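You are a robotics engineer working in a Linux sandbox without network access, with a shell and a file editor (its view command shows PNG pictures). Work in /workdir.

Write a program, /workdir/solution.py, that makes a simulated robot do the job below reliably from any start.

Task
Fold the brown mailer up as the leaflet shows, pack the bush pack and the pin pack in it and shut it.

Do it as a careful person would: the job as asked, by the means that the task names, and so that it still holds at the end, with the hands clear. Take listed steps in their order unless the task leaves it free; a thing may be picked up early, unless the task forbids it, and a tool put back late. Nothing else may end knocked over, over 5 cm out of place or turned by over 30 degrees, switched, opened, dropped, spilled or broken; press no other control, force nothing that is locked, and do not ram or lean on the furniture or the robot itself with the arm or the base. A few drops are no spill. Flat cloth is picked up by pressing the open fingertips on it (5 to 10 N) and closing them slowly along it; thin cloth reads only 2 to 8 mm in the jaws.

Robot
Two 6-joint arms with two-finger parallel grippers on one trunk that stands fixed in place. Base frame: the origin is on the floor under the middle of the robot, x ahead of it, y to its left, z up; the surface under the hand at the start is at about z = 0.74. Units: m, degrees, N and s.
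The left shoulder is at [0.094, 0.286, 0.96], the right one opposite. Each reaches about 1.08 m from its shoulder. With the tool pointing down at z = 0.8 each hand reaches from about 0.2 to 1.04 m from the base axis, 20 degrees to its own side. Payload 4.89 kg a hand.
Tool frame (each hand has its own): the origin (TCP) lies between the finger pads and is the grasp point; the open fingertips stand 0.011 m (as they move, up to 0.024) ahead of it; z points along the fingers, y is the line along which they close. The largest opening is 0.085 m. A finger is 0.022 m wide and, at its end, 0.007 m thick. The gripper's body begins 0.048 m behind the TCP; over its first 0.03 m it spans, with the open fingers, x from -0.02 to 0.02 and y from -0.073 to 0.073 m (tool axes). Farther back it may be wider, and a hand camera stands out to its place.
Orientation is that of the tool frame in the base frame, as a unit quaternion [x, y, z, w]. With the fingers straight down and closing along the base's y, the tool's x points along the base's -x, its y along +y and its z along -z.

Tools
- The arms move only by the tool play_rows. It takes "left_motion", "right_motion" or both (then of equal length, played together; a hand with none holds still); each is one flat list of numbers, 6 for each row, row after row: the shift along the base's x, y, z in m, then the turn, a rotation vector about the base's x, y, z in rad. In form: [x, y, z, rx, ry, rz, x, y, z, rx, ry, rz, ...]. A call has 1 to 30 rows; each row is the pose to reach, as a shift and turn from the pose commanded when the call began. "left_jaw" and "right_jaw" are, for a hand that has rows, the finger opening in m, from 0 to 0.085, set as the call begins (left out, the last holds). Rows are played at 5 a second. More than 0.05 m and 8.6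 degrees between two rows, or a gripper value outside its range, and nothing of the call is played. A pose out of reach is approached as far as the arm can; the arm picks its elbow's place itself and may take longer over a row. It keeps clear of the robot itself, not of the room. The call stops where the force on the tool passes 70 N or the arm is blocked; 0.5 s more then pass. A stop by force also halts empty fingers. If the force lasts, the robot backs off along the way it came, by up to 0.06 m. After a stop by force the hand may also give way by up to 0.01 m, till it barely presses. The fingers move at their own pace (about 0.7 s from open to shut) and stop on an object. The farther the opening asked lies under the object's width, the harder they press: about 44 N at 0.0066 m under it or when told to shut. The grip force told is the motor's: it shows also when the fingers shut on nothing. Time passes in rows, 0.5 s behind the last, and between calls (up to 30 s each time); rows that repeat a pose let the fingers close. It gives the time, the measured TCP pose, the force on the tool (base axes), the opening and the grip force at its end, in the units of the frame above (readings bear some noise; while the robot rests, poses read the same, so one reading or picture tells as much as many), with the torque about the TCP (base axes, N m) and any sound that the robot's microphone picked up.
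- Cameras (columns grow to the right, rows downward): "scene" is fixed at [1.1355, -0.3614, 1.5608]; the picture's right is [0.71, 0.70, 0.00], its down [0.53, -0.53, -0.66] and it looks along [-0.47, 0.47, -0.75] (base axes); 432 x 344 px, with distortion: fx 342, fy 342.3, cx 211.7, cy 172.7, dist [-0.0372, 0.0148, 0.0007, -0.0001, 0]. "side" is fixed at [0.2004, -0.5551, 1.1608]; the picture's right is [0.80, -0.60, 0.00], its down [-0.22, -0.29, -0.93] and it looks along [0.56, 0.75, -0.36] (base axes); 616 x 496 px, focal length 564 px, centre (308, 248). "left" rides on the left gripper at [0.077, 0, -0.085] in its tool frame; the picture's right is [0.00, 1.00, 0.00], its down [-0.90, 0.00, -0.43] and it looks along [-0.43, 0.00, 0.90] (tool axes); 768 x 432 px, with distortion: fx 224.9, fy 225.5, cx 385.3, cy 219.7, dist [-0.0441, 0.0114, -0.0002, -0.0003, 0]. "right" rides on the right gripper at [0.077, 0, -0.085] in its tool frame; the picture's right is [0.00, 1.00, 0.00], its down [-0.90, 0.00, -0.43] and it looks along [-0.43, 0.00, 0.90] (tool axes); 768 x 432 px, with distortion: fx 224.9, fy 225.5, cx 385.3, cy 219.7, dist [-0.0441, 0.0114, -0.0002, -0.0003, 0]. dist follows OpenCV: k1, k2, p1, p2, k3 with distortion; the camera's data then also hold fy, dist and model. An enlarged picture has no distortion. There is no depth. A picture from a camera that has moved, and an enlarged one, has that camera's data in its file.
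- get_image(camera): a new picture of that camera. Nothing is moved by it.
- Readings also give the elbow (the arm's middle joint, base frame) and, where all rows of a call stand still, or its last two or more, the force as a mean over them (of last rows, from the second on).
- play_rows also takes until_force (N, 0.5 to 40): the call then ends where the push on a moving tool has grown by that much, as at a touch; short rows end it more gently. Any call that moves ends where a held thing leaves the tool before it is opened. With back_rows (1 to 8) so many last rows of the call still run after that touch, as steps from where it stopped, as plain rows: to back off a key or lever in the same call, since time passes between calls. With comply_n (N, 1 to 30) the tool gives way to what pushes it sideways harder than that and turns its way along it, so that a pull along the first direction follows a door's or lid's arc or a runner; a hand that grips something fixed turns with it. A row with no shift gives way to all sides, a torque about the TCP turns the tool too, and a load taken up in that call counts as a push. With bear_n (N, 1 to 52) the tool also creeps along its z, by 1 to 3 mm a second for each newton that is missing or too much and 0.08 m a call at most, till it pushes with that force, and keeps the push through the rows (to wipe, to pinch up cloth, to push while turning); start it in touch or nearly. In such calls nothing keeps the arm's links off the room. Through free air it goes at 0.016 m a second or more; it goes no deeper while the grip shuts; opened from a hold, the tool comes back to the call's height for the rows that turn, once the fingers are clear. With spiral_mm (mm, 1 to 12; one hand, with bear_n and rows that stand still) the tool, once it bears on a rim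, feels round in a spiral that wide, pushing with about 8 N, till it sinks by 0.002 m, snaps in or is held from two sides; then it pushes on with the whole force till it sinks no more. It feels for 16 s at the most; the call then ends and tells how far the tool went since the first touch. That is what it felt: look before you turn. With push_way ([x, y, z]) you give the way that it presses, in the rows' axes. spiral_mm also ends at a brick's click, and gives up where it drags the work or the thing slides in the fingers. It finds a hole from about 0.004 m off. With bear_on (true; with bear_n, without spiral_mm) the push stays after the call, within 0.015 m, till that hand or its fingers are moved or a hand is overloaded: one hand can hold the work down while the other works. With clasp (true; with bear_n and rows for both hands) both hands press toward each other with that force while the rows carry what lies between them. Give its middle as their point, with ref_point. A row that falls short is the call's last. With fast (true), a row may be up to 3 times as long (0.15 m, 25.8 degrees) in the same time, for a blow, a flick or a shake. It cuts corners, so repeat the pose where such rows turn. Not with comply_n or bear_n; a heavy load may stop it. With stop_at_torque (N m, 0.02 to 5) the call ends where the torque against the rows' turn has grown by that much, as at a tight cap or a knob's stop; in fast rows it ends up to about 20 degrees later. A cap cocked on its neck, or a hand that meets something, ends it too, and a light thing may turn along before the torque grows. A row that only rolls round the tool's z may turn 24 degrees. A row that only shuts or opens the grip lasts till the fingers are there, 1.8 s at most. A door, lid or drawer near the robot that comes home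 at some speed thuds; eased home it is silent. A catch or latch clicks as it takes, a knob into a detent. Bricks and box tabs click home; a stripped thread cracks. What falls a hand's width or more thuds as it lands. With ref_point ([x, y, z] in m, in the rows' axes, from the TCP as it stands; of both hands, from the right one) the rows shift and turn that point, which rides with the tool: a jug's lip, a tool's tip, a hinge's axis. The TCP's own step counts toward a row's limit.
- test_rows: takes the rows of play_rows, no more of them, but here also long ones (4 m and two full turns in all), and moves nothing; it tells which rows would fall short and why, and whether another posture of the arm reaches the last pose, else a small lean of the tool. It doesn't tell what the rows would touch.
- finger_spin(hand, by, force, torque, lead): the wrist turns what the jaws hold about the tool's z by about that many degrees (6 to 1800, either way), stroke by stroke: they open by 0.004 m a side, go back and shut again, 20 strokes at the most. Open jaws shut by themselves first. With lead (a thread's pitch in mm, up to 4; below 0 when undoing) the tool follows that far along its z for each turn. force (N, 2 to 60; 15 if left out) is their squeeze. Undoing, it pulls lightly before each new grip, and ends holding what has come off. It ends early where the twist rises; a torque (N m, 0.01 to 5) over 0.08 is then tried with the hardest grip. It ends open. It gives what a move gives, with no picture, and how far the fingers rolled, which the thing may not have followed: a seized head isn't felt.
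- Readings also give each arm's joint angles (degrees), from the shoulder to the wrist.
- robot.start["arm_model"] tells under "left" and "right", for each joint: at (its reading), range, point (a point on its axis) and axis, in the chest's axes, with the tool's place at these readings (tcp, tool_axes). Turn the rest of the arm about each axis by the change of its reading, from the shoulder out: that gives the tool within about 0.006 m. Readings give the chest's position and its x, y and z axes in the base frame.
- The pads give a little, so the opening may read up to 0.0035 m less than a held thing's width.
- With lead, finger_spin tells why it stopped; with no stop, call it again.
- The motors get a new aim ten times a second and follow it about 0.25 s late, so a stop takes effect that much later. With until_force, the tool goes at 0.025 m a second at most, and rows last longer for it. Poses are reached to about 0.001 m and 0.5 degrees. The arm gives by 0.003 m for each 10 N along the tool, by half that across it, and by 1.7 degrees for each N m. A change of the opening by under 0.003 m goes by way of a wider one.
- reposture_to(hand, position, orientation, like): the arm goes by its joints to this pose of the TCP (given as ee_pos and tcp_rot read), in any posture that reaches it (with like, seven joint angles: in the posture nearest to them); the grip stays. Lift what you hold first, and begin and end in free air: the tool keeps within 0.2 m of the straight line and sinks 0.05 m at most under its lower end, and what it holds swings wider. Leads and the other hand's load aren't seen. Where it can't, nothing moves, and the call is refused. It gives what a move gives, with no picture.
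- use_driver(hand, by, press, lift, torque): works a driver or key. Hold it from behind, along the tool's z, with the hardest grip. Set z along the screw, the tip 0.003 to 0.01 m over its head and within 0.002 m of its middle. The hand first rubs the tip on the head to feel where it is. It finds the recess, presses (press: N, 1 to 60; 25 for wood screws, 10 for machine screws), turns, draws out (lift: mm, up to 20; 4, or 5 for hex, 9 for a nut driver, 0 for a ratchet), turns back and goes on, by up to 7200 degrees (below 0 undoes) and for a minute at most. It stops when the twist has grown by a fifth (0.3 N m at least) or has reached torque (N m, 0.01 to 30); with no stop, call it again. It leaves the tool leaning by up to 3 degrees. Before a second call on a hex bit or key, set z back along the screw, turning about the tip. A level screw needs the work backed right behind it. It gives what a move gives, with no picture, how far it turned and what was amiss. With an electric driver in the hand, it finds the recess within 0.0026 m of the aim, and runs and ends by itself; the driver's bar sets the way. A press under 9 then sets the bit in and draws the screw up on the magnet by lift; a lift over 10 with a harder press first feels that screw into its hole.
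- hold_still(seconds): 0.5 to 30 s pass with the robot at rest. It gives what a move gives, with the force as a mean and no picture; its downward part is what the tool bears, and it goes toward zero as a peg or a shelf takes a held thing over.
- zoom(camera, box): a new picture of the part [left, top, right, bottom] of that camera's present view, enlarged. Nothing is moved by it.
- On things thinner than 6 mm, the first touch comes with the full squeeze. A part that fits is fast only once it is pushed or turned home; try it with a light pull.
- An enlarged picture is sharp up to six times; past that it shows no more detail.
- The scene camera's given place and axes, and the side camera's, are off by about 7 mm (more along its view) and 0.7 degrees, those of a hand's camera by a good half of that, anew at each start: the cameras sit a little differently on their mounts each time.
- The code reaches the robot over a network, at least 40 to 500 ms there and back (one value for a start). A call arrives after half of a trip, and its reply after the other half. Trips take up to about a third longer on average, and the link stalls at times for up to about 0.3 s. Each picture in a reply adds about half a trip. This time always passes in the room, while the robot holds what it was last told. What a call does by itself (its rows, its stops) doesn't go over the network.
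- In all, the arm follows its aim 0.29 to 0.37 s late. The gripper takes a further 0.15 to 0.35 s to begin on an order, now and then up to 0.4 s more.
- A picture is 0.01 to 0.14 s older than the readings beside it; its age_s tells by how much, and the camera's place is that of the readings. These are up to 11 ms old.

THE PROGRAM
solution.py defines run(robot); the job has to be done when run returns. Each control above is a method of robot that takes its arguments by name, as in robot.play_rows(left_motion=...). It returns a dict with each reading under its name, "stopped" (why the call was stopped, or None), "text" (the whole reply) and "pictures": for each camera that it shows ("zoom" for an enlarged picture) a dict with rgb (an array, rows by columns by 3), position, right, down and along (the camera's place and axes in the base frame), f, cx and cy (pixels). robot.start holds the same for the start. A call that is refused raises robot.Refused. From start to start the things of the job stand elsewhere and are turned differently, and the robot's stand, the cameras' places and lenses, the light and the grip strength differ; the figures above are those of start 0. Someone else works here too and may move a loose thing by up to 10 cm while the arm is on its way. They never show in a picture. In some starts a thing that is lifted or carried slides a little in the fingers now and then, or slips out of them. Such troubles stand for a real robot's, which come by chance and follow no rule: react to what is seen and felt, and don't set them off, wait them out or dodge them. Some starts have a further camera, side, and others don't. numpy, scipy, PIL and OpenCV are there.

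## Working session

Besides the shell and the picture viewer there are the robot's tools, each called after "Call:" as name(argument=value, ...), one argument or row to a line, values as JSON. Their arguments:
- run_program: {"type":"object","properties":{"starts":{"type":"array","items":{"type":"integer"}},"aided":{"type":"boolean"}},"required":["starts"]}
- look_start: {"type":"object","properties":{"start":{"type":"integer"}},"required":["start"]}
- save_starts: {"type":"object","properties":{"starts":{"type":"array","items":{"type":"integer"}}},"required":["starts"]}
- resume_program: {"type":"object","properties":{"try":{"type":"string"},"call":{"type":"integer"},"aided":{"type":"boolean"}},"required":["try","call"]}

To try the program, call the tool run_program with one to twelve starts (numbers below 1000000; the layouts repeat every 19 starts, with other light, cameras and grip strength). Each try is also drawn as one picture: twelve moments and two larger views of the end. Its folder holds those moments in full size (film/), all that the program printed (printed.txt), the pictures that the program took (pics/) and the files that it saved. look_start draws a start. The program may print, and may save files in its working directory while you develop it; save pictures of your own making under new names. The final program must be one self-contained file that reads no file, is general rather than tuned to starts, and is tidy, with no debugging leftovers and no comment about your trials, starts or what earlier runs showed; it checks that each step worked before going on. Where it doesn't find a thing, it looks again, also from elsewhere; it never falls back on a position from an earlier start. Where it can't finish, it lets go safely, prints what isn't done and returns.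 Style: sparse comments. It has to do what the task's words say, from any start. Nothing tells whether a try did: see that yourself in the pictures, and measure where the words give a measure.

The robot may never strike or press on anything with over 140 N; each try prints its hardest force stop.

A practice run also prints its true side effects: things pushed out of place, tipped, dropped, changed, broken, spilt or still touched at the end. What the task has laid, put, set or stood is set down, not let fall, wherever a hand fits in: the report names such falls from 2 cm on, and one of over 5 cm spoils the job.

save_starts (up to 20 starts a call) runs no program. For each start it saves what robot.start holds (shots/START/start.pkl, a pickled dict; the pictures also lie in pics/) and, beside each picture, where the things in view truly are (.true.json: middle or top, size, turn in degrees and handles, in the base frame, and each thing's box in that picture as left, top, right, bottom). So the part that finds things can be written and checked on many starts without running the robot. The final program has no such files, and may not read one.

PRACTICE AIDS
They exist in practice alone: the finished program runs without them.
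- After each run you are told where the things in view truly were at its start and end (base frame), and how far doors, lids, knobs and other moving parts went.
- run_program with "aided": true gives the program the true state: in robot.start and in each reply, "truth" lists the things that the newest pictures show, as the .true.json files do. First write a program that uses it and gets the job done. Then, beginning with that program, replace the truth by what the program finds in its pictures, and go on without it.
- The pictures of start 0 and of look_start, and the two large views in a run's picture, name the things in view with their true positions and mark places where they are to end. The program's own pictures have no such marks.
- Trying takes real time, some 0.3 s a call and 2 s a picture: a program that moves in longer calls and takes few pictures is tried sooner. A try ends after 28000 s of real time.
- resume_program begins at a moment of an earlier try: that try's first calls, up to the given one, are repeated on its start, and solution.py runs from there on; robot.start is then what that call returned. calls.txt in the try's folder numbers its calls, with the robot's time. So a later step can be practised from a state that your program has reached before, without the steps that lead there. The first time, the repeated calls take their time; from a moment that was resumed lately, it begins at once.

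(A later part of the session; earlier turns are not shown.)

```bash
cd /workdir && ls && ls dev runs && cat dev/lib0.py
```

```text
dev
pics
runs
shots
solution.py
start0
dev:
e1.py
e10.py
e11.py
e12.py
e13.py
e2.py
e3.py
e4.py
e5.py
e6.py
e7.py
e8.py
e9.py
edge0.py
k1.py
lib0.py
lib1.py
mk.sh
mk_mock.py
mock.py
t1.py
t2.py
t3.py
t4.py
t5.py
t6.py
vis.py

runs:
002_start0
003_start8
004_start9
005_start9
006_start9
007_start9
008_start9
009_start8
010_start8
011_start8
012_start8
013_start14
014_start8
015_start8
016_start8
017_start8
018_start8
019_start8
020_start8
021_start8
022_start8
023_start8
024_start8
import numpy as np, json, time
from scipy.spatial.transform import Rotation as Rot
np.set_printoptions(precision=4, suppress=True, linewidth=200)
HANDS = ('left', 'right')
def unit(v):
    v = np.asarray(v, float); return v / np.linalg.norm(v)
def rot(axis, deg): return Rot.from_rotvec(unit(axis) * np.radians(deg)).as_matrix()
def pose(p, R=np.eye(3)):
    T = np.eye(4); T[:3, :3] = R; T[:3, 3] = p; return T
def frame(z, x=None, y=None):
    z = unit(z)
    if x is not None:
        x = unit(np.asarray(x, float) - np.dot(x, z) * z); y = np.cross(z, x)
    else:
        y = unit(np.asarray(y, float) - np.dot(y, z) * z); x = np.cross(y, z)
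    return np.column_stack([x, y, z])
def blend(A, B, t):
    rv = Rot.from_matrix(B[:3, :3] @ A[:3, :3].T).as_rotvec()
    return pose(A[:3, 3] + t * (B[:3, 3] - A[:3, 3]), Rot.from_rotvec(t * rv).as_matrix() @ A[:3, :3])
def apart(A, B):
    return np.linalg.norm(A[:3, 3] - B[:3, 3]), np.degrees(Rot.from_matrix(B[:3, :3] @ A[:3, :3].T).magnitude())
DOWN = np.diag([-1., 1, -1])
def lean_roll(T):
    axis = np.cross(-np.eye(3)[2], T[:3, 2]); lean = axis / max(np.linalg.norm(axis), 1e-9) * np.arccos(np.clip(-T[2, 2], -1, 1))
    R = Rot.from_rotvec(-lean).as_matrix() @ T[:3, :3] @ DOWN
    return np.r_[T[:3, 3], lean[:2], np.arctan2(R[1, 0], R[0, 0])]
def between(A, B, t):
    p = (1 - t) * lean_roll(A) + t * lean_roll(B)
    return pose(p[:3], (Rot.from_rotvec([p[3], p[4], 0]) * Rot.from_rotvec([0, 0, p[5]])).as_matrix() @ DOWN)
class Bot:
    def __init__(s, robot):
        s.r = robot; s.last = robot.start
        s.cmd = {h: s.at(h) for h in HANDS}; s.n = 0
    def at(s, h): return pose(s.last[h + '_ee_pos'], Rot.from_quat(s.last[h + '_tcp_rot']).as_matrix())
    def force(s, h): return np.array(s.last[h + '_wrist_force'])
    def rows(s, paths, jaws={}, **kw):
        n = max(len(p) for p in paths.values())
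        for i in range(0, n, 30):
            a = dict(kw)
            part = {}
            for h, p in paths.items():
                p = (list(p) + [p[-1]] * n)[:n][i:i + 30]; part[h] = p
                C = s.cmd[h]
                a[h + '_motion'] = [round(float(v), 6) for T in p for v in np.r_[T[:3, 3] - C[:3, 3], Rot.from_matrix(T[:3, :3] @ C[:3, :3].T).as_rotvec()]]
                if h in jaws and i == 0: a[h + '_jaw'] = float(jaws[h])
            s.last = s.r.play_rows(**a); s.n += 1
            if s.last['stopped'] and 'left the tool' in s.last['text']:
                print('left the tool'); 
                for h in paths: s.cmd[h] = s.at(h)
                import re
                k = int(re.search(r'row (\d+)', s.last['text']).group(1)); k = min(n - 1, i + k - 1)
                return s.go(**{h: (list(p) + [p[-1]] * n)[k:n] for h, p in paths.items()}, **kw)
            if s.last['stopped']:
                for h in paths:
                    way = [s.cmd[h]] + part[h]; now = s.at(h)
                    c = [blend(A, B, t) for A, B in zip(way, way[1:]) for t in np.linspace(0, 1, 41)]
                    s.cmd[h] = min(c, key=lambda T: np.linalg.norm(T[:3, 3] - now[:3, 3]))
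                break
            for h in paths: s.cmd[h] = s.at(h) if 'bear_n' in kw else part[h][-1]
        return s.last
    def go(s, left=None, right=None, lj=None, rj=None, v=0.04, w=8.0, hold=0, **kw):
        way = {h: (p if isinstance(p, list) else [p]) for h, p in zip(HANDS, (left, right)) if p is not None}
        jaws = {h: j for h, j in zip(HANDS, (lj, rj)) if j is not None}
        for h in jaws: way.setdefault(h, [s.cmd[h]])
        m = max(len(p) for p in way.values())
        way = {h: [s.cmd[h]] + p + [p[-1]] * (m - len(p)) for h, p in way.items()}
        out = {h: [] for h in way}
        for i in range(m):
            k = 1
            for p in way.values():
                q = [between(p[i], p[i + 1], t) for t in np.linspace(0, 1, 7)]; d, a = 6 * np.max([apart(A, B) for A, B in zip(q, q[1:])], 0)
                k = max(k, int(np.ceil(max(d / v, a / w) - 1e-6)))
            for h, p in way.items(): out[h] += [between(p[i], p[i + 1], (j + 1) / k) for j in range(k)]
        for h in out: out[h] += [out[h][-1]] * hold
        return s.rows(out, jaws, **kw)
    def truth(s): return {t['name'].replace('brown mailer ', ''): t for t in s.last.get('truth', [])}
    def mailer(s):
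        t = s.truth()['brown mailer']
        return pose([t['centre'][0], t['centre'][1], 0.74], rot([0, 0, 1], t['yaw']))
    def show(s, tag='', M=None, hands=HANDS):
        t = s.truth()
        ang = ' '.join('%s=%.0f' % (''.join(w[0] for w in k.split()), v['now']) for k, v in sorted(t.items()) if 'now' in v and abs(v['now']) > 0.5 and not (getattr(s, 'brief', 0) and ('wall' in k or 'ear' in k) and abs(v['now'] - 90) < 6))
        m = t.get('brown mailer', {})
        out = '[%s] %.0fs %s' % (tag, s.last['time_s'], ang)
        st = (m.get('centre'), m.get('yaw'), m.get('tilt'))
        if m and st != getattr(s, 'st', None): out += ' box%s %s t%s' % st
        s.st = st
        Mi = np.linalg.inv(M) if M is not None else np.eye(4)
        f = lambda v, d=0: ','.join('%.*f' % (d, x) for x in v)
        for h in hands:
            out += ' |%s p%s F%s' % (h[0], f(1000 * (Mi @ s.at(h))[:3, 3], 1), f(Mi[:3, :3] @ s.force(h), 1))
            if s.last[h + '_finger_gap'] > 0.0005: out += ' g%.1f' % (1000 * s.last[h + '_finger_gap'])
        extra = [l for l in s.last['text'].split('\n') if not l.startswith(('left_', 'right_', 'chest', 'time_s', 'left joints', 'right joints'))]
        extra = ['touch' if 'changed by as much' in l else l for l in extra]
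        print(out, *extra)
    def snap(s, cam, p, size):
        if not hasattr(s, 'cams'): s.cams = dict(s.r.start['pictures'])
        if cam not in s.cams: s.cams[cam] = s.r.get_image(camera=cam)['pictures'][cam]
        c = s.cams[cam]
        d = np.asarray(p) - c['position']; z = d @ c['along']
        u, v = c['cx'] + c['f'] * (d @ c['right']) / z, c['cy'] + c['f'] * (d @ c['down']) / z
        r = c['f'] * size / z / 2
        H, W = c['rgb'].shape[:2]
        return s.r.zoom(camera=cam, box=[int(max(0, u - r * 1.24)), int(max(0, v - r)), int(min(W, u + r * 1.24)), int(min(H, v + r))])
```

```bash
cd /workdir && cat dev/lib1.py && cat dev/e12.py dev/e13.py dev/e10.py dev/e9.py
```

```text
X, Y, Z = np.eye(3)
def cs(a): return np.cos(np.radians(a)), np.sin(np.radians(a))
def depth(gap): return 24 - 57.2 + np.sqrt(57.5 ** 2 - (gap / 2 - 5.7) ** 2)
def tool(M, tip, up, cam, gap=0, touch=None, y=0):
    R = frame(-np.asarray(up, float), x=cam); off = np.array([0, y, depth(gap)])
    if touch is not None:
        n = R.T @ touch; off[:2] -= np.array([10, 6.5]) * np.tanh(6 * n[:2])
    return M @ pose((np.asarray(tip, float) - R @ off) / 1000, R)
def lift(T, dz): return pose([0, 0, dz / 1000]) @ T
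def span(a, b, step=8): return np.linspace(a, b, int(np.ceil(abs(b - a) / step)) + 1)
DOWN = np.diag([-1., 1, -1])
HOME = {'left': pose([0.55, 0.36, 1.03], DOWN), 'right': pose([0.55, -0.36, 1.03], DOWN)}
OTHER = {'left': 'right', 'right': 'left'}
SIDE = {'left': 1, 'right': -1}
MIDDLE = (0, 48)
SPOTS = [(0, 235), (0, 165), (30, 235), (30, -80), (-30, -80)] + [(k * x, y) for k in (1, -1) for x, y in ((181, 0), (117, 0), (106, 76), (106, -76), (98, 163))]
def point(M, p): return M[:3, :3] @ np.r_[p, 0][:3] / 1000 + M[:3, 3]
def shift(M, T, v): return pose(M[:3, :3] @ v / 1000) @ T
class Job(Bot):
    def mv(s, h, path, jaw=None, **kw):
        return s.go(**{h: path, h[0] + 'j': None if jaw is None else jaw / 1000}, **kw)
    def wait(s, t): s.last = s.r.hold_still(seconds=t)
    def home(s): s.go(left=HOME['left'], right=HOME['right'])
    def press(s, h, T, gap, sink=7, high=60):
        s.mv(h, [lift(T, high), lift(T, 8)], gap); s.mv(h, lift(T, -sink), v=0.004, hold=1)
    def slide(s, M, goal, spots):
        mid = blend(M, goal, 0.5)[:3, :3].T
        G = {h: tool(np.eye(4), [*p, 3], mid @ [-0.1, 0.3 * SIDE[h], 1], mid @ -X, touch=Z) for h, p in spots.items()}
        at = lambda T, dz: {h: lift(T @ g, dz) for h, g in G.items()}
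        s.go(**{h: [at(M, 50)[h], at(M, 8)[h]] for h in G}, lj=0, rj=0)
        s.go(**at(M, -4.5), v=0.004, hold=1)
        s.go(**{h: [at(blend(M, goal, t), -4.5)[h] for t in np.linspace(0.1, 1, 10)] for h in G}, v=0.012, w=5, hold=1); s.show('slid', None)
        s.go(**at(goal, 50), v=0.02)
    def can_slide(s, M, goal, spots):
        for t in (0, 0.25, 0.5, 0.75, 1):
            T = blend(M, goal, t); P = {h: point(T, p) for h, p in spots.items()}
            if any(p[0] < s.edge + 0.025 or np.hypot(p[0] - 0.06, p[1] - 0.42 * SIDE[h]) > 0.9 for h, p in P.items()): return False
            if len(P) == 2 and P['left'][1] - P['right'][1] < 0.17: return False
        return point(goal, MIDDLE)[0] > s.edge + 0.03
    def steer(s, goal):
        hub = np.array([s.edge + 0.105, point(goal, MIDDLE)[1], 0.74])
        about_hub = lambda R: pose(hub - R @ [*np.array(MIDDLE) / 1000, 0], R)
        pairs = [dict(left=p, right=q) for p in SPOTS for q in SPOTS if np.hypot(p[0] - q[0], p[1] - q[1]) > 230]
        pairs.sort(key=lambda d: -np.linalg.norm(np.subtract(d['left'], d['right'])))
        for _ in range(12):
            M = s.mailer(); d, a = apart(M, goal); s.show('steer', None, [])
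            if d < 0.006 and a < 3: return M
            rv = Rot.from_matrix(goal[:3, :3] @ M[:3, :3].T).as_rotvec()[2]
            moves = [(goal, pairs)] + [(about_hub(rot(Z, np.sign(rv) * k) @ M[:3, :3]), pairs) for k in np.arange(min(a, 70), 10, -5)]
            if np.linalg.norm(point(M, MIDDLE) - hub) > 0.06 and a > 15: moves = []
            moves.append((about_hub(M[:3, :3]), [{h: p} for p in [(0, 0), (0, 80), (0, -80), (117, 0), (-117, 0), (0, 160)] for h in HANDS]))
            s.slide(M, *next((T, p) for T, ps in moves for p in ps if s.can_slide(M, T, p)))
    def carry(s, h, M, goal, grip):
        T = M @ grip
        s.mv(h, [lift(T, 70)], 85); s.mv(h, T, v=0.02); s.mv(h, [T] * 5, 0); s.show('gripped', M, [h])
        s.mv(h, [lift(blend(M, goal, t) @ grip, 1) for t in np.linspace(0.1, 1, 10)], v=0.02, w=6, hold=1)
        s.mv(h, [s.cmd[h]] * 3, 60); s.mv(h, lift(s.cmd[h], 60)); s.show('carried', None, [])
    def overbend(s, M, arc, start, away, top):
        s.mv('left', [arc(a) for a in span(start, 143, 5)], v=0.01, hold=1); s.show('over', M)
        s.mv('left', [arc((143 + top) / 2), lift(arc(top), -12)], v=0.003); s.wait(8); s.show('pressed', M)
        s.mv('left', [arc(143)], v=0.004)
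        s.mv('left', [arc(a) for a in np.r_[span(143, 100), span(96, 80, 2), 70, 65]]); H = s.cmd['right']
        s.go(left=[arc(65, back=40), lift(arc(65, back=70), 60), HOME['left']], right=[lift(H, 30), shift(M, H, away), HOME['right']]); s.show('wall', M, [])
    def back_wall(s, M):
        def at(a, r, x, tilt, along, back=0):
            c, n = cs(a); u = np.array([0, c, n]); out = np.array([0, n, -c])
            up = unit(-X * cs(tilt)[0] + out * cs(tilt)[1] + along * u)
            return tool(M, np.array([x, 51.5, 1.5]) + r * u + 1.5 * out + back * up, up, out, touch=out)
        wing = lambda a, back=0: at(a, 112, np.interp(a, [0, 50], [-98, -76]), np.interp(a, [0, 90], [-24, 32]), np.interp(a, [0, 50], [-0.15, 0.5]), back)
        arc = lambda a, back=0: at(a, 49, np.interp(a, [70, 125], [-60, -22]), np.interp(a, [36, 143], [10, 60]), np.interp(a, [36, 143], [0.9, 0.4]), back)
        H = tool(M, [20, -20, 3], Z, -Y, 75); T = lift(wing(0), -24); out = shift(M, T, [-45, 0, 0])
        s.mv('left', [lift(out, 90), out, T], 0)
        s.press('right', H, 75); s.show('under', M)
        s.mv('left', [wing(a) for a in span(0, 88, 5)], v=0.015, hold=1); s.show('up', M)
        s.mv('left', [wing(a) for a in span(88, 30)] + [wing(30, 30), arc(30, 40), arc(30)])
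        s.mv('right', [lift(H, 20), lift(H, 50)], v=0.02); s.press('right', tool(M, [15, -98, 3], [0, -0.8, 1], -Y, 75, touch=Z), 75, high=50); s.show('hold2', M)
        s.overbend(M, arc, 30, [0, -40, 100], 153)
    def front_wall(s, M):
        def arc(a, back=0):
            c, n = cs(a); u = np.array([0, -c, n]); out = np.array([0, -n, -c])
            c, n = cs(np.interp(a, [0, 70, 146], [35, 42, 75])); up = unit([np.interp(a, [0, 90], [0, -0.45]), -c, n])
            return tool(M, np.array([np.interp(a, [70, 130], [62, 45]), -51.5, 1.5]) + 49 * u + 1.5 * out + back * up, up, [0, -n, -c], touch=out)
        s.press('right', tool(M, [146, 12, 3], [0, -0.27, 1], -Y, 85, touch=Z), 85, sink=10, high=130)
        T = lift(arc(0), -18); out = shift(M, T, [0, -30, 0])
        s.mv('left', [lift(out, 90), out, T], 0); s.show('under', M)
        s.overbend(M, arc, 0, [30, -20, 130], 150)
    def pinch(s, h, M, sx):
        T = tool(M, [sx * 48, -51.5, 36], [sx * 0.35, 0, 1], sx * X, 3)
        s.mv(h, [lift(T, 110), lift(T, 45)], 40); s.mv(h, T, v=0.015); s.mv(h, [T] * 4, 0)
        return T
    def unpinch(s, h):
        T = s.cmd[h]; s.mv(h, [T] * 3, 40); s.mv(h, [lift(T, 60), lift(T, 130), HOME[h]])
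    def swing(s, h, M, sx, sy, hx, z, r, top, wait=5):
        def arc(a, r=r):
            c, n = cs(a); u = np.array([sx * c, -sy * n, 0]); out = np.array([sx * n, sy * c, 0])
            up = [sx, -0.25 * np.clip((a - 30) / 60, 0, 1) * (sy > 0), 0.75]
            return tool(M, np.array([sx * hx, sy * 51.5, z]) + r * u + 1.5 * out, up, -Y, touch=out)
        off = lambda T: shift(M, T, [sx * 50, 0, 20])
        s.mv(h, [off(arc(-60)), arc(-60)], 0)
        s.mv(h, [arc(a) for a in span(-60, top, 8)], hold=1)
        s.wait(wait); s.show('swung', M, [h])
        s.mv(h, [arc(a) for a in np.r_[span(top, 100, 10), span(96, 76, 4)]] + [off(arc(76))]); s.show('let', M, [])
    def ears(s, h, M, sx):
        s.mv(h, tool(M, [sx * 190, 20, 110], [sx, 0, 0.7], -Y), 0)
        for sy in (1, -1): s.swing(h, M, sx, sy, 85, 20, 36, 156)
    def nudge(s, h, M, sx):
        at = lambda x, y: tool(M, [sx * x, y, 118], [sx, 0, 0.7], -Y, touch=Y)
        s.mv(h, [at(170, 20), at(170, 100), at(110, 100)], 0); s.mv(h, at(110, 36), v=0.008, hold=1); s.show('nudge', M, [])
        s.mv(h, at(110, 62), v=0.003); s.mv(h, [at(110, 75), at(170, 75)]); s.show('nudged', M, [])
    def raise_side(s, h, M, sx):
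        def at(a, b):
            c, n = cs(a); p = np.array([sx * (88 + 58 * c), 0, 1.5 + 58 * n])
            c, n = cs(a + b / 2); p += 7 * np.array([sx * c, 0, n])
            c, n = cs(a + b); out = np.array([sx * n, 0, -c]); p += 40 * np.array([sx * c, 0, n]) + 1.5 * out
            k = a + b; p[1] = np.interp(k, [0, 40, 120], [-36, -36, -10])
            az = np.interp(k, [0, 90, 180], [65, 35, 15]); e = np.interp(k, [0, 90, 180], [22, 30, 55])
            up = np.array([sx * cs(az)[0] * cs(e)[0], -cs(az)[1] * cs(e)[0], cs(e)[1]])
            return tool(M, p, up, -Y - Z * np.interp(k, [0, 90], [1, 0]), touch=out)
        back = M @ pose([0, -0.035, 0]) @ np.linalg.inv(M); T = lift(at(0, 0), -22)
        s.mv(h, [back @ lift(T, 70), back @ T, T], 0); s.show('under', M, [h])
        s.mv(h, [at(a, 0) for a in span(0, 88, 4)], hold=1); s.show('upright', M, [h])
        s.mv(h, [at(90, b) for b in span(0, 100, 6)], hold=1); s.show('over', M, [h])
        s.mv(h, [at(90, 60), at(90, 20), at(70, 20), at(50, 20), at(35, 20)]); s.show('rest', M, [])
    def roll(s, h, M, sx, gap=38):
        def at(a, e, r=48, gap=gap):
            c, n = cs(a); p = np.array([sx * (88 + r * c + 1.5 * n), -8, 1.5 + r * n - 1.5 * c])
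            up = [sx * cs(e)[0], -0.12, cs(e)[1]]; R = frame(-np.array(up), x=-Y)
            return tool(M, p, up, -Y, gap, y=gap / 2 * np.sign(R[:, 1] @ (sx * X - Z)))
        T = at(35, 28); off = M @ pose([sx * 0.04, 0, 0.015]) @ np.linalg.inv(M)
        s.mv(h, [off @ T, T], gap); s.show('fork', M, [h])
        s.mv(h, [at(a, 28 + (a - 35) * 0.3) for a in span(35, 90, 5)], hold=1); s.show('upright', M, [h])
        s.mv(h, [at(90, e) for e in span(45, 88, 5)], hold=1); s.show('turned', M, [h])
        s.tuck_side(h, M, sx)
    def tuck_side(s, h, M, sx):
        grip = lambda x, z, g: tool(M, [sx * x, -8, z], [0, -0.12, 1], -Y, g)
        s.mv(h, grip(71, 11, 38), v=0.005, hold=1); s.show('down', M, [h])
        s.mv(h, [grip(79, 11, 24)] * 3, 24); s.show('g24', M, [h])
        s.mv(h, [grip(85, z, 10) for z in (11, 12, 13, 14, 15, 15)], 7); s.show('g8', M, [h]); print(s.last[h + '_gripper_force'])
        s.mv(h, [s.cmd[h]] * 3, 24); s.mv(h, grip(85, 80, 24), v=0.02); s.show('rolled', M, [])
        s.mv(h, [grip(84, 80, 0)] * 3, 0); s.mv(h, grip(84, 66, 0)); s.mv(h, grip(84, 53.5, 0), v=0.003, hold=2); s.show('ridge', M, [h])
        s.mv(h, grip(84, 110, 0)); s.show('side', M, [])
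    def wing(s, h, M, sx):
        up = [sx, 0, 0.75]; front = np.sign(frame(-np.array(up), x=Z)[:, 1] @ -Y)
        def arc(a):
            c, n = cs(a); out = np.array([sx * n, c, 0]); r = np.interp(a, [50, 90], [40, 33])
            return tool(M, np.array([sx * (77 + r * c), 52.5 - r * n, 112]) + 1.5 * out, up, Z, 40, touch=out, y=20 * front)
        jaws = lambda x, y, gap: tool(M, [sx * x, y, 106], up, Z, gap)
        start = shift(M, arc(-20), [sx * 50, 0, 20])
        s.mv(h, [lift(start, 90), start, arc(-20)], 40)
        s.mv(h, [arc(a) for a in span(-20, 90)] + [jaws(55, 42, 40)], v=0.012, hold=1); s.show('swung', M, [h])
        s.mv(h, [jaws(55, 48, 12)] * 4, 12); s.wait(3); s.show('folded', M, [h])
        s.mv(h, [jaws(55, 42, 40)] * 4, 40); s.mv(h, [jaws(95, 42, 40)], v=0.008)
        s.mv(h, [jaws(150, 42, 40), lift(jaws(170, 42, 40), 100)]); s.show('wing', M, [])
    def steady(s, h, M, sx):
        at = lambda out, gap: tool(M, np.array([sx * 85, -22, 38]) + out * along(24), along(24), -Y, gap)
        s.mv(h, [at(110, 32), at(40, 32)], 32); s.mv(h, at(0, 32), v=0.015); s.mv(h, [at(0, 10)] * 4, 0); s.show('steady', M, [h])
    def leave(s, h, home=True):
        T = s.cmd[h]; s.mv(h, [T] * 3, 32); s.mv(h, [T @ pose([0, 0, -0.05]), T @ pose([0, 0, -0.1])] + [HOME[h]] * home)
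    def backstop(s, h, M, sx):
        at = lambda x, y, z: tool(M, [sx * x, y, z], [sx, 0.4, 0.8], -Y, touch=Y)
        s.mv(h, [shift(M, s.cmd[h], [sx * 90, 0, 0]), at(150, 75, 70), at(25, 75, 28)], 0); s.mv(h, at(25, 53, 28), v=0.006); s.show('backstop', M, [h])
    def pack(s, h, P, width, M, floor):
        cams = [k * P[:3, 0] for k in (1, -1)]; cam = min(cams, key=lambda c: c[0])
        grip = tool(np.eye(4), P[:3, 3] * 1000 + [0, 0, 8], Z, cam, width)
        s.mv(h, [lift(grip, 120), lift(grip, 30)], width + 26); s.mv(h, grip, v=0.015); s.mv(h, [grip] * 4, 0); s.show('gripped', None, [h])
        goal = tool(M, [0, 1, floor + 8], Z, X * np.sign(cam @ M[:3, 0]), width)
        s.mv(h, [lift(grip, 90), lift(goal, 90 - floor), lift(goal, 30)], v=0.025, w=6); s.show('above', M, [h])
        s.mv(h, lift(goal, -2), v=0.002, until_force=4); s.show('set', M, [h]); print([(k, v['centre'], v['yaw'], v.get('tilt')) for k, v in s.truth().items() if 'pack' in k])
        T = s.cmd[h]; s.mv(h, [T] * 3, width + 6); s.show('open', M, [h]); s.mv(h, [lift(T, 30), shift(M, T, [0, -10, 100]), HOME[h]], v=0.02); s.show('packed', M, []); print([(k, v['centre'], v['yaw'], v.get('tilt')) for k, v in s.truth().items() if 'pack' in k])
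    def tuck_flap(s, h, M, sx):
        def fork(lid, flap, gap=3, out=0):
            u = along(lid + flap)
            return tool(M, crease(lid) + [sx * 15, 0, 0] + (18 + out) * u, u, sx * X, gap)
        T = fork(-8, 24, 50); s.mv(h, [lift(T, 70), T], 50); s.mv(h, [fork(-8, 24)] * 4, 0); s.show('forked', M, [h])
        s.mv(h, [fork(-8 - 44 * t, 24 + 76 * t) for t in np.linspace(0, 1, 20)], hold=10); s.show('bent', M, [h])
        s.mv(h, [fork(-52 + 24 * t, 100 - 48 * t) for t in np.linspace(0, 1, 12)], hold=1); s.show('eased', M, [h])
        s.mv(h, [fork(-28, 53, 30)] * 3, 30); s.mv(h, fork(-28, 53, 30, 60)); s.show('flap', M, [])
    def lid_forward(s, h, M, sx):
        def at(a, x=55): return tool(M, crease(a, 85) + [sx * x, 0, 0] + 1.5 * along(a - 90), [sx, 0, 0.7], -Y, touch=along(a - 90))
        s.mv(h, [lift(at(-50, 130), 100), at(-50, 130), at(-50)], 0)
        s.mv(h, [at(a) for a in span(-50, 25, 6)], hold=1); s.show('forward', M, [h])
        s.mv(h, [at(a) for a in span(25, -15, 4)] + [at(-15, 130), lift(at(-15, 130), 120)]); s.show('let', M, [])
    def shut(s, h, M, sx, rest=2):
        def push(flap, gap=50):
            out = along(rest + flap - 90); lean = max(rest, 0)
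            return tool(M, crease(rest) + 38 * along(rest + flap) + 1.5 * out - gap / 2 * along(lean + 90) + [-sx * 10, 0, 0], along(lean), sx * X, gap)
        def straddle(lid, flap, lean, gap=34):
            e, t, j = -along(lid)[1:], along(lid + flap)[1:], along(lean + 90)[1:]
            corner = crease(lid) + 1.5 * (along(lid - 90) + along(lid + flap - 90)) / (1 + cs(flap)[0])
            r = np.linalg.solve(np.column_stack([-e, t]), gap * j)[0]
            return tool(M, corner - r * along(lid) + gap / 2 * along(lean + 90) + [-sx * 10, 0, 0], along(lean), sx * X, gap)
        s.mv(h, [lift(push(25), 60), push(25)], 50)
        s.mv(h, [push(a) for a in span(25, 110, 6)], hold=1); s.show('pushed', M, [h])
        s.mv(h, [straddle(rest, 120, max(rest, 0))] * 4, 34); s.show('straddled', M, [h]); s.leave(OTHER[h], False); s.backstop(OTHER[h], M, -sx)
        s.mv(h, [straddle(a, 120, np.interp(a, [rest, 62], [max(rest, 0), 35])) for a in span(rest, 62, 3)], hold=1); s.show('entered', M, [h])
        s.mv(h, [straddle(*np.array([62, 120, 35]) + t * np.array([10, -20, -35])) for t in np.linspace(0, 1, 11)], hold=1); s.show('inside', M, [h])
        top = lambda y, z, gap: tool(M, [-sx * 10, y, z], Z, sx * X, gap)
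        s.mv(h, [top(-45, 82, 60)] * 3, 60); s.mv(h, top(-45, 60, 60), v=0.004, hold=1); s.show('down', M, [h])
        s.mv(h, top(-45, 85, 60), v=0.01); s.show('let', M, [])
        s.mv(h, [top(-35, 85, 0)] * 4, 0); s.mv(h, top(-35, 56, 0), v=0.004, hold=10); s.show('pressed', M, [h])
        s.mv(h, top(-35, 70, 0), v=0.003); s.mv(h, top(-35, 150, 0)); s.show('shut', M, [])
def along(a): return np.array([0, -cs(a)[1], cs(a)[0]])
def crease(lid, r=99.4): return np.array([0, 51.5, 59.6]) + r * along(lid)
def place(edge, y, yaw, over): return pose([edge + over / 1000, y, 0.74], rot(Z, yaw))
def run(robot):
    b = Job(robot); edge = 0.65; b.brief = 1
    M = place(edge, 0.079, -90, 109)
    b.tuck_flap('left', M, -1); b.mv('left', HOME['left']); b.leave('right'); print('calls', b.n)
    b.pack('right', pose([0.767, -0.313, 0.74], rot(Z, -168)), 44, M, 3)
    b.pack('left', pose([0.817, 0.412, 0.74], rot(Z, -3)), 54, b.mailer(), 19); print('calls', b.n)
    M = b.mailer(); b.steady('right', M, 1)
    b.lid_forward('left', M, -1); print('calls', b.n)
    b.shut('left', M, -1, 4)
    b.mv('right', [shift(M, b.cmd['right'], [0, 30, 0]), shift(M, b.cmd['right'], [60, 30, 120])]); b.home(); b.wait(10); b.show('end', M, [])
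    if hasattr(robot, 'get_image'): b.snap('scene', M[:3,3]+[0,0,0.04], 0.25); b.snap('side', M[:3,3]+[0,0,0.04], 0.25)
def lidjob(b, edge):
    M = place(edge, 0, -90, 19); G = np.linalg.inv(M) @ b.cmd['left']
    M = place(edge, 0.08, -90, min(110, 775 - 1000 * edge)); b.mv('left', M @ G, v=0.015, hold=1); b.show('moved', M, [])
    b.wing('right', M, 1)
    b.steady('right', M, 1); b.unpinch('left')
    b.wing('left', M, -1)
    b.tuck_flap('left', M, -1)
    b.lid_forward('left', M, -1)
    b.shut('left', M, -1)
    b.home(); b.wait(5); b.show('end', M, [])
    return M
def run(robot):
    b = Job(robot); M = lidjob(b, 0.65)
    b.snap('scene', M[:3,3]+[0,0,0.05], 0.25)
def run(robot):
    b = Job(robot); b.edge = edge = 0.65
    b.back_wall(b.mailer())
    b.carry('right', b.mailer(), place(edge, 0, -90, 75), tool(np.eye(4), [0, 55, 185], Z, -X, 3))
    b.mv('right', HOME['right']); b.front_wall(b.mailer())
    M = b.mailer(); G = np.linalg.inv(M) @ b.pinch('left', M, -1); b.show('pinched', M, [])
    M = place(edge, 0, -90, 19); b.mv('left', M @ G, v=0.015, hold=1); b.show('moved', M, [])
    b.ears('right', M, 1); b.mv('right', lift(b.cmd['right'], 100)); b.pinch('right', M, 1); b.unpinch('left'); b.show('swap', M, [])
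    b.ears('left', M, -1); b.nudge('left', M, -1)
    b.raise_side('left', M, -1)
    b.roll('left', M, -1)
    b.pinch('left', M, -1); b.unpinch('right'); b.show('swap', M, [])
    b.raise_side('right', M, 1)
    b.roll('right', M, 1)
    if hasattr(robot, 'get_image'): b.snap('scene', M[:3,3]+[0,0,0.05], 0.25)
def run(robot):
    b = Job(robot); b.home(); b.edge = edge = 0.65
    M = b.steer(place(edge, -0.07, 0, 48)); b.home()
    print('calls', b.n)
    b.back_wall(M); print('calls', b.n)
    b.carry('right', b.mailer(), place(edge, 0, -90, 75), tool(np.eye(4), [0, 58, 185], Z, -X, 3))
    b.mv('right', HOME['right']); print('calls', b.n)
    b.front_wall(b.mailer()); print('calls', b.n)
```

Call:
resume_program(
  try="023_start8",
  call=146,
  aided=true,
)

```text
start 8: the program ran to its end; ended at 581 s after 53 calls; force stops 0; side effects: spares box lid is still touched; spares box flap is still touched; pin pack was let fall 2 cm into its place; picture: runs/025_start8/film.png
truly, at the start (base frame, m): brown mailer middle [0.758, 0.027, 0.741], turned -96.0 degrees; bush pack middle [0.817, 0.412, 0.748], turned -3.0 degrees; brown mailer inside top [0.762, 0.026, 0.743], turned -96.0 degrees; pin pack middle [0.767, -0.313, 0.748], turned -168.0 degrees; brown mailer left inner wall middle [0.776, 0.207, 0.741], turned to -0.0 degrees (shut 90.0, open 0.0); brown mailer left wall top middle [0.773, 0.176, 0.741], turned to -0.0 degrees (shut 90.0, open 0.0); brown mailer left front ear middle [0.69, 0.142, 0.741], turned to -0.0 degrees (shut 90.0, open 0.0); brown mailer right inner wall middle [0.739, -0.154, 0.741], turned to -0.0 degrees (shut 90.0, open 0.0); brown mailer left outer wall middle [0.77, 0.143, 0.741], turned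 to -0.0 degrees (shut 90.0, open 0.0); brown mailer right front ear middle [0.668, -0.072, 0.741], turned to -0.0 degrees (shut 90.0, open 0.0); brown mailer right wall top middle [0.743, -0.122, 0.741], turned to -0.0 degrees (shut 90.0, open 0.0); brown mailer right outer wall middle [0.746, -0.09, 0.741], turned to -0.0 degrees (shut 90.0, open 0.0); brown mailer left back ear middle [0.848, 0.125, 0.741], turned to 0.0 degrees (shut 90.0, open 0.0); brown mailer front wall middle [0.678, 0.035, 0.741], turned to 0.0 degrees (shut 90.0, open 0.0); brown mailer right back ear middle [0.826, -0.088, 0.741], turned to 0.0 degrees (shut 90.0, open 0.0); brown mailer left lid wing middle [0.927, 0.108, 0.741], turned to 0.0 degrees (shut 90.0, open 0.0)
truly, at the end (base frame, m): brown mailer middle [0.538, 0.337, 0.908], turned 0.0 degrees; bush pack middle [0.49, 0.301, 0.932], turned 22.0 degrees; brown mailer inside top [0.538, 0.34, 0.911], turned 0.0 degrees; pin pack middle [0.571, 0.334, 0.917], turned 0.0 degrees; brown mailer lid middle [0.538, 0.369, 1.033], turned to -21.0 degrees (shut 90.0, open 0.0); brown mailer tuck flap middle [0.538, 0.349, 1.071], turned to 120.6 degrees (shut 90.0, open 0.0); brown mailer right lid wing middle [0.615, 0.348, 1.035], turned to 90.4 degrees (shut 90.0, open 0.0); brown mailer back wall middle [0.538, 0.375, 0.956], turned to 84.4 degrees (shut 90.0, open 0.0); brown mailer left lid wing middle [0.456, 0.349, 1.035], turned to 78.4 degrees (shut 90.0, open 0.0); brown mailer right wall top middle [0.623, 0.314, 0.961], turned to 92.8 degrees (shut 90.0, open 0.0); brown mailer right inner wall middle [0.619, 0.325, 0.935], turned to 86.5 degrees (shut 90.0, open 0.0); brown mailer right outer wall middle [0.626,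 0.325, 0.935], turned to 89.5 degrees (shut 90.0, open 0.0); brown mailer left wall top middle [0.452, 0.314, 0.961], turned to 93.7 degrees (shut 90.0, open 0.0); brown mailer left inner wall middle [0.456, 0.325, 0.935], turned to 85.6 degrees (shut 90.0, open 0.0); brown mailer right front ear middle [0.623, 0.299, 0.922], turned to 89.4 degrees (shut 90.0, open 0.0); brown mailer front wall middle [0.538, 0.278, 0.914], turned to 89.6 degrees (shut 90.0, open 0.0)
truly, parts that move: brown mailer left inner wall turns from 90 (shut) to 0 (open) degrees: -0 at the start, -0 to 86 on the way, 85.6 at the end; brown mailer left wall top turns from 90 (shut) to 0 (open) degrees: -0 at the start, -0 to 95.4 on the way, 93.7 at the end; brown mailer left front ear turns from 90 (shut) to 0 (open) degrees: -0 at the start, -0 to -0 on the way, -0 at the end; brown mailer right inner wall turns from 90 (shut) to 0 (open) degrees: -0 at the start, -0 to 87.1 on the way, 86.5 at the end; brown mailer left outer wall turns from 90 (shut) to 0 (open) degrees: -0 at the start, -0 to 89.5 on the way, 89.5 at the end; brown mailer right front ear turns from 90 (shut) to 0 (open) degrees: -0 at the start, -0 to 89.8 on the way, 89.4 at the end; brown mailer right wall top turns from 90 (shut) to 0 (open) degrees: -0 at the start, -0 to 94.8 on the way, 92.8 at the end; brown mailer right outer wall turns from 90 (shut) to 0 (open) degrees: -0 at the start, -0 to 90.3 on the way, 89.5 at the end
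67s llw=93 rlw=91 box[0.759, 0.079, 0.741] -90.0 t0 |r p766.9,-312.4,768.1 F-0.1,0.5,0.5 g44.1
[above] 473s l=-17 rlw=91 box[0.762, 0.128, 0.742] -81.0 t0 |r p-2.7,0.6,69.9 F-1.1,-1.2,8.6 g44.1
[set] 474s l=-17 rlw=91 box[0.758, 0.113, 0.741] -77.0 t0 |r p-1.4,0.4,61.8 F-0.2,0.5,-0.4 g44.1 touch
[('bush pack', [0.817, 0.412, 0.748], -3.0, 0), ('pin pack', [0.76, 0.079, 0.783], -91.0, 33)]
[open] 476s l=-17 rlw=91 |r p-0.6,0.5,62.9 F-0.8,1.0,1.4 g50.5
[packed] 484s llw=93 l=-17 rlw=91 tf=48
[('bush pack', [0.817, 0.412, 0.748], -3.0, 0), ('pin pack', [0.76, 0.084, 0.751], -83.0, 0)]
[gripped] 490s llw=93 l=-17 rlw=91 tf=48 |l p818.4,408.1,767.8 F-0.5,-0.1,-0.8 g53.8
[above] 495s llw=120 l=-17 rlw=90 tf=48 box[0.771, 0.053, 0.741] -96.0 t0 |l p5.2,4.0,85.4 F2.0,0.4,11.2 g53.8
[set] 496s llw=120 l=-17 rlw=90 tf=48 |l p4.9,4.0,82.9 F-0.1,0.0,-0.9 g53.8 touch
[('bush pack', [0.763, 0.111, 0.804], -77.0, 10), ('pin pack', [0.763, 0.026, 0.751], -102.0, 0)]
[open] 498s llw=116 l=-18 rlw=90 tf=48 box[0.773, 0.053, 0.741] -97.0 t0 |l p4.6,4.0,83.9 F-0.2,-0.8,-0.1 g60.0
[packed] 503s llw=94 box[0.773, 0.052, 0.741] -97.0 t0
[('bush pack', [0.759, 0.107, 0.779], -97.0, 48), ('pin pack', [0.765, 0.024, 0.751], -103.0, 0)]
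calls 24
[steady] 510s l=-18 rlw=90 box[0.773, 0.054, 0.742] -97.0 t0 |r p83.6,-33.0,58.8 F0.2,-0.1,0.7 g9.6
[forward] 518s llw=89 l=19 rlw=90 tf=48 box[0.773, 0.054, 0.741] -97.0 t0 |l p-68.2,30.5,162.8 F-1.0,1.0,0.8
[let] 522s l=3 rlw=90 tf=48 box[0.773, 0.054, 0.742] -97.0 t0
calls 30
[pushed] 530s llw=89 l=4 rlw=90 tf=100 box[0.773, 0.054, 0.741] -97.0 t0 |l p14.2,35.0,174.4 F-1.6,-1.1,3.8 g50.7
[straddled] 531s llw=89 l=2 rlw=90 tf=112 |l p14.2,31.6,170.1 F-0.7,-1.2,4.2 g34.7
[backstop] 540s llw=89 l=2 rlw=90 tf=114 box[0.772, 0.054, 0.741] -97.0 t0 |r p38.7,68.2,40.1 F0.8,3.8,-0.4
[entered] 546s llw=79 l=26 rlw=90 tf=138 box[0.738, 0.057, 0.741] -97.0 t0 |l p15.0,-33.1,114.3 F0.2,4.2,11.3 g41.2
[inside] 549s llw=78 l=20 rlw=90 tf=148 box[0.729, 0.06, 0.741] -97.0 t0 |l p13.5,-23.8,113.3 F-0.7,3.2,6.8 g35.3
[down] 553s llw=78 l=25 rlw=90 tf=105 box[0.718, 0.061, 0.743] -98.0 t2 |l p14.3,-37.8,104.5 F-5.7,-0.7,35.2 g62.5
[let] 555s llw=78 l=12 rlw=90 tf=107 box[0.716, 0.061, 0.742] -98.0 t0
[pressed] 561s llw=78 l=-7 rlw=90 tf=127 box[0.703, 0.062, 0.741] -97.0 t0 |l p15.0,-25.6,109.0 F0.5,4.6,41.0 g54.8
[shut] 564s llw=78 l=-21 rlw=90 tf=122 box[0.722, 0.06, 0.791] -97.0 t23
[end] 580s llw=78 l=-21 rlw=90 tf=121 box[0.538, 0.337, 0.908] 0.0 t23
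```

```bash
cd /workdir && head -20 runs/025_start8/printed.txt; ls runs/025_start8/film
```

```text
[forked] 440s llw=93 l=-4 rlw=91 tf=21 box[0.76, 0.079, 0.742] -90.0 t0 |l p-12.5,55.6,195.5 F0.1,-1.5,0.2 g3.3
[bent] 447s llw=93 l=-40 rlw=91 tf=94 box[0.759, 0.079, 0.742] -90.0 t0 |l p-12.9,101.3,153.4 F1.9,1.3,5.8 g3.3
[eased] 450s llw=93 l=-18 rlw=91 tf=47 |l p-13.2,81.2,185.3 F-0.1,1.4,0.8 g2.8
[flap] 453s llw=93 l=-18 rlw=91 tf=48
calls 9
[gripped] 467s llw=93 rlw=91 box[0.759, 0.079, 0.741] -90.0 t0 |r p766.9,-312.4,768.1 F-0.1,0.5,0.5 g44.1
[above] 473s l=-17 rlw=91 box[0.762, 0.128, 0.742] -81.0 t0 |r p-2.7,0.6,69.9 F-1.1,-1.2,8.6 g44.1
[set] 474s l=-17 rlw=91 box[0.758, 0.113, 0.741] -77.0 t0 |r p-1.4,0.4,61.8 F-0.2,0.5,-0.4 g44.1 touch
[('bush pack', [0.817, 0.412, 0.748], -3.0, 0), ('pin pack', [0.76, 0.079, 0.783], -91.0, 33)]
[open] 476s l=-17 rlw=91 |r p-0.6,0.5,62.9 F-0.8,1.0,1.4 g50.5
[packed] 484s llw=93 l=-17 rlw=91 tf=48
[('bush pack', [0.817, 0.412, 0.748], -3.0, 0), ('pin pack', [0.76, 0.084, 0.751], -83.0, 0)]
[gripped] 490s llw=93 l=-17 rlw=91 tf=48 |l p818.4,408.1,767.8 F-0.5,-0.1,-0.8 g53.8
[above] 495s llw=120 l=-17 rlw=90 tf=48 box[0.771, 0.053, 0.741] -96.0 t0 |l p5.2,4.0,85.4 F2.0,0.4,11.2 g53.8
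[set] 496s llw=120 l=-17 rlw=90 tf=48 |l p4.9,4.0,82.9 F-0.1,0.0,-0.9 g53.8 touch
[('bush pack', [0.763, 0.111, 0.804], -77.0, 10), ('pin pack', [0.763, 0.026, 0.751], -102.0, 0)]
[open] 498s llw=116 l=-18 rlw=90 tf=48 box[0.773, 0.053, 0.741] -97.0 t0 |l p4.6,4.0,83.9 F-0.2,-0.8,-0.1 g60.0
[packed] 503s llw=94 box[0.773, 0.052, 0.741] -97.0 t0
[('bush pack', [0.759, 0.107, 0.779], -97.0, 48), ('pin pack', [0.765, 0.024, 0.751], -103.0, 0)]
calls 24
00_375s.png
01_397s.png
02_417s.png
03_440s.png
04_464s.png
05_490s.png
06_490s.png
07_518s.png
08_546s.png
09_580s.png
10_580s.png
11_581s.png
```

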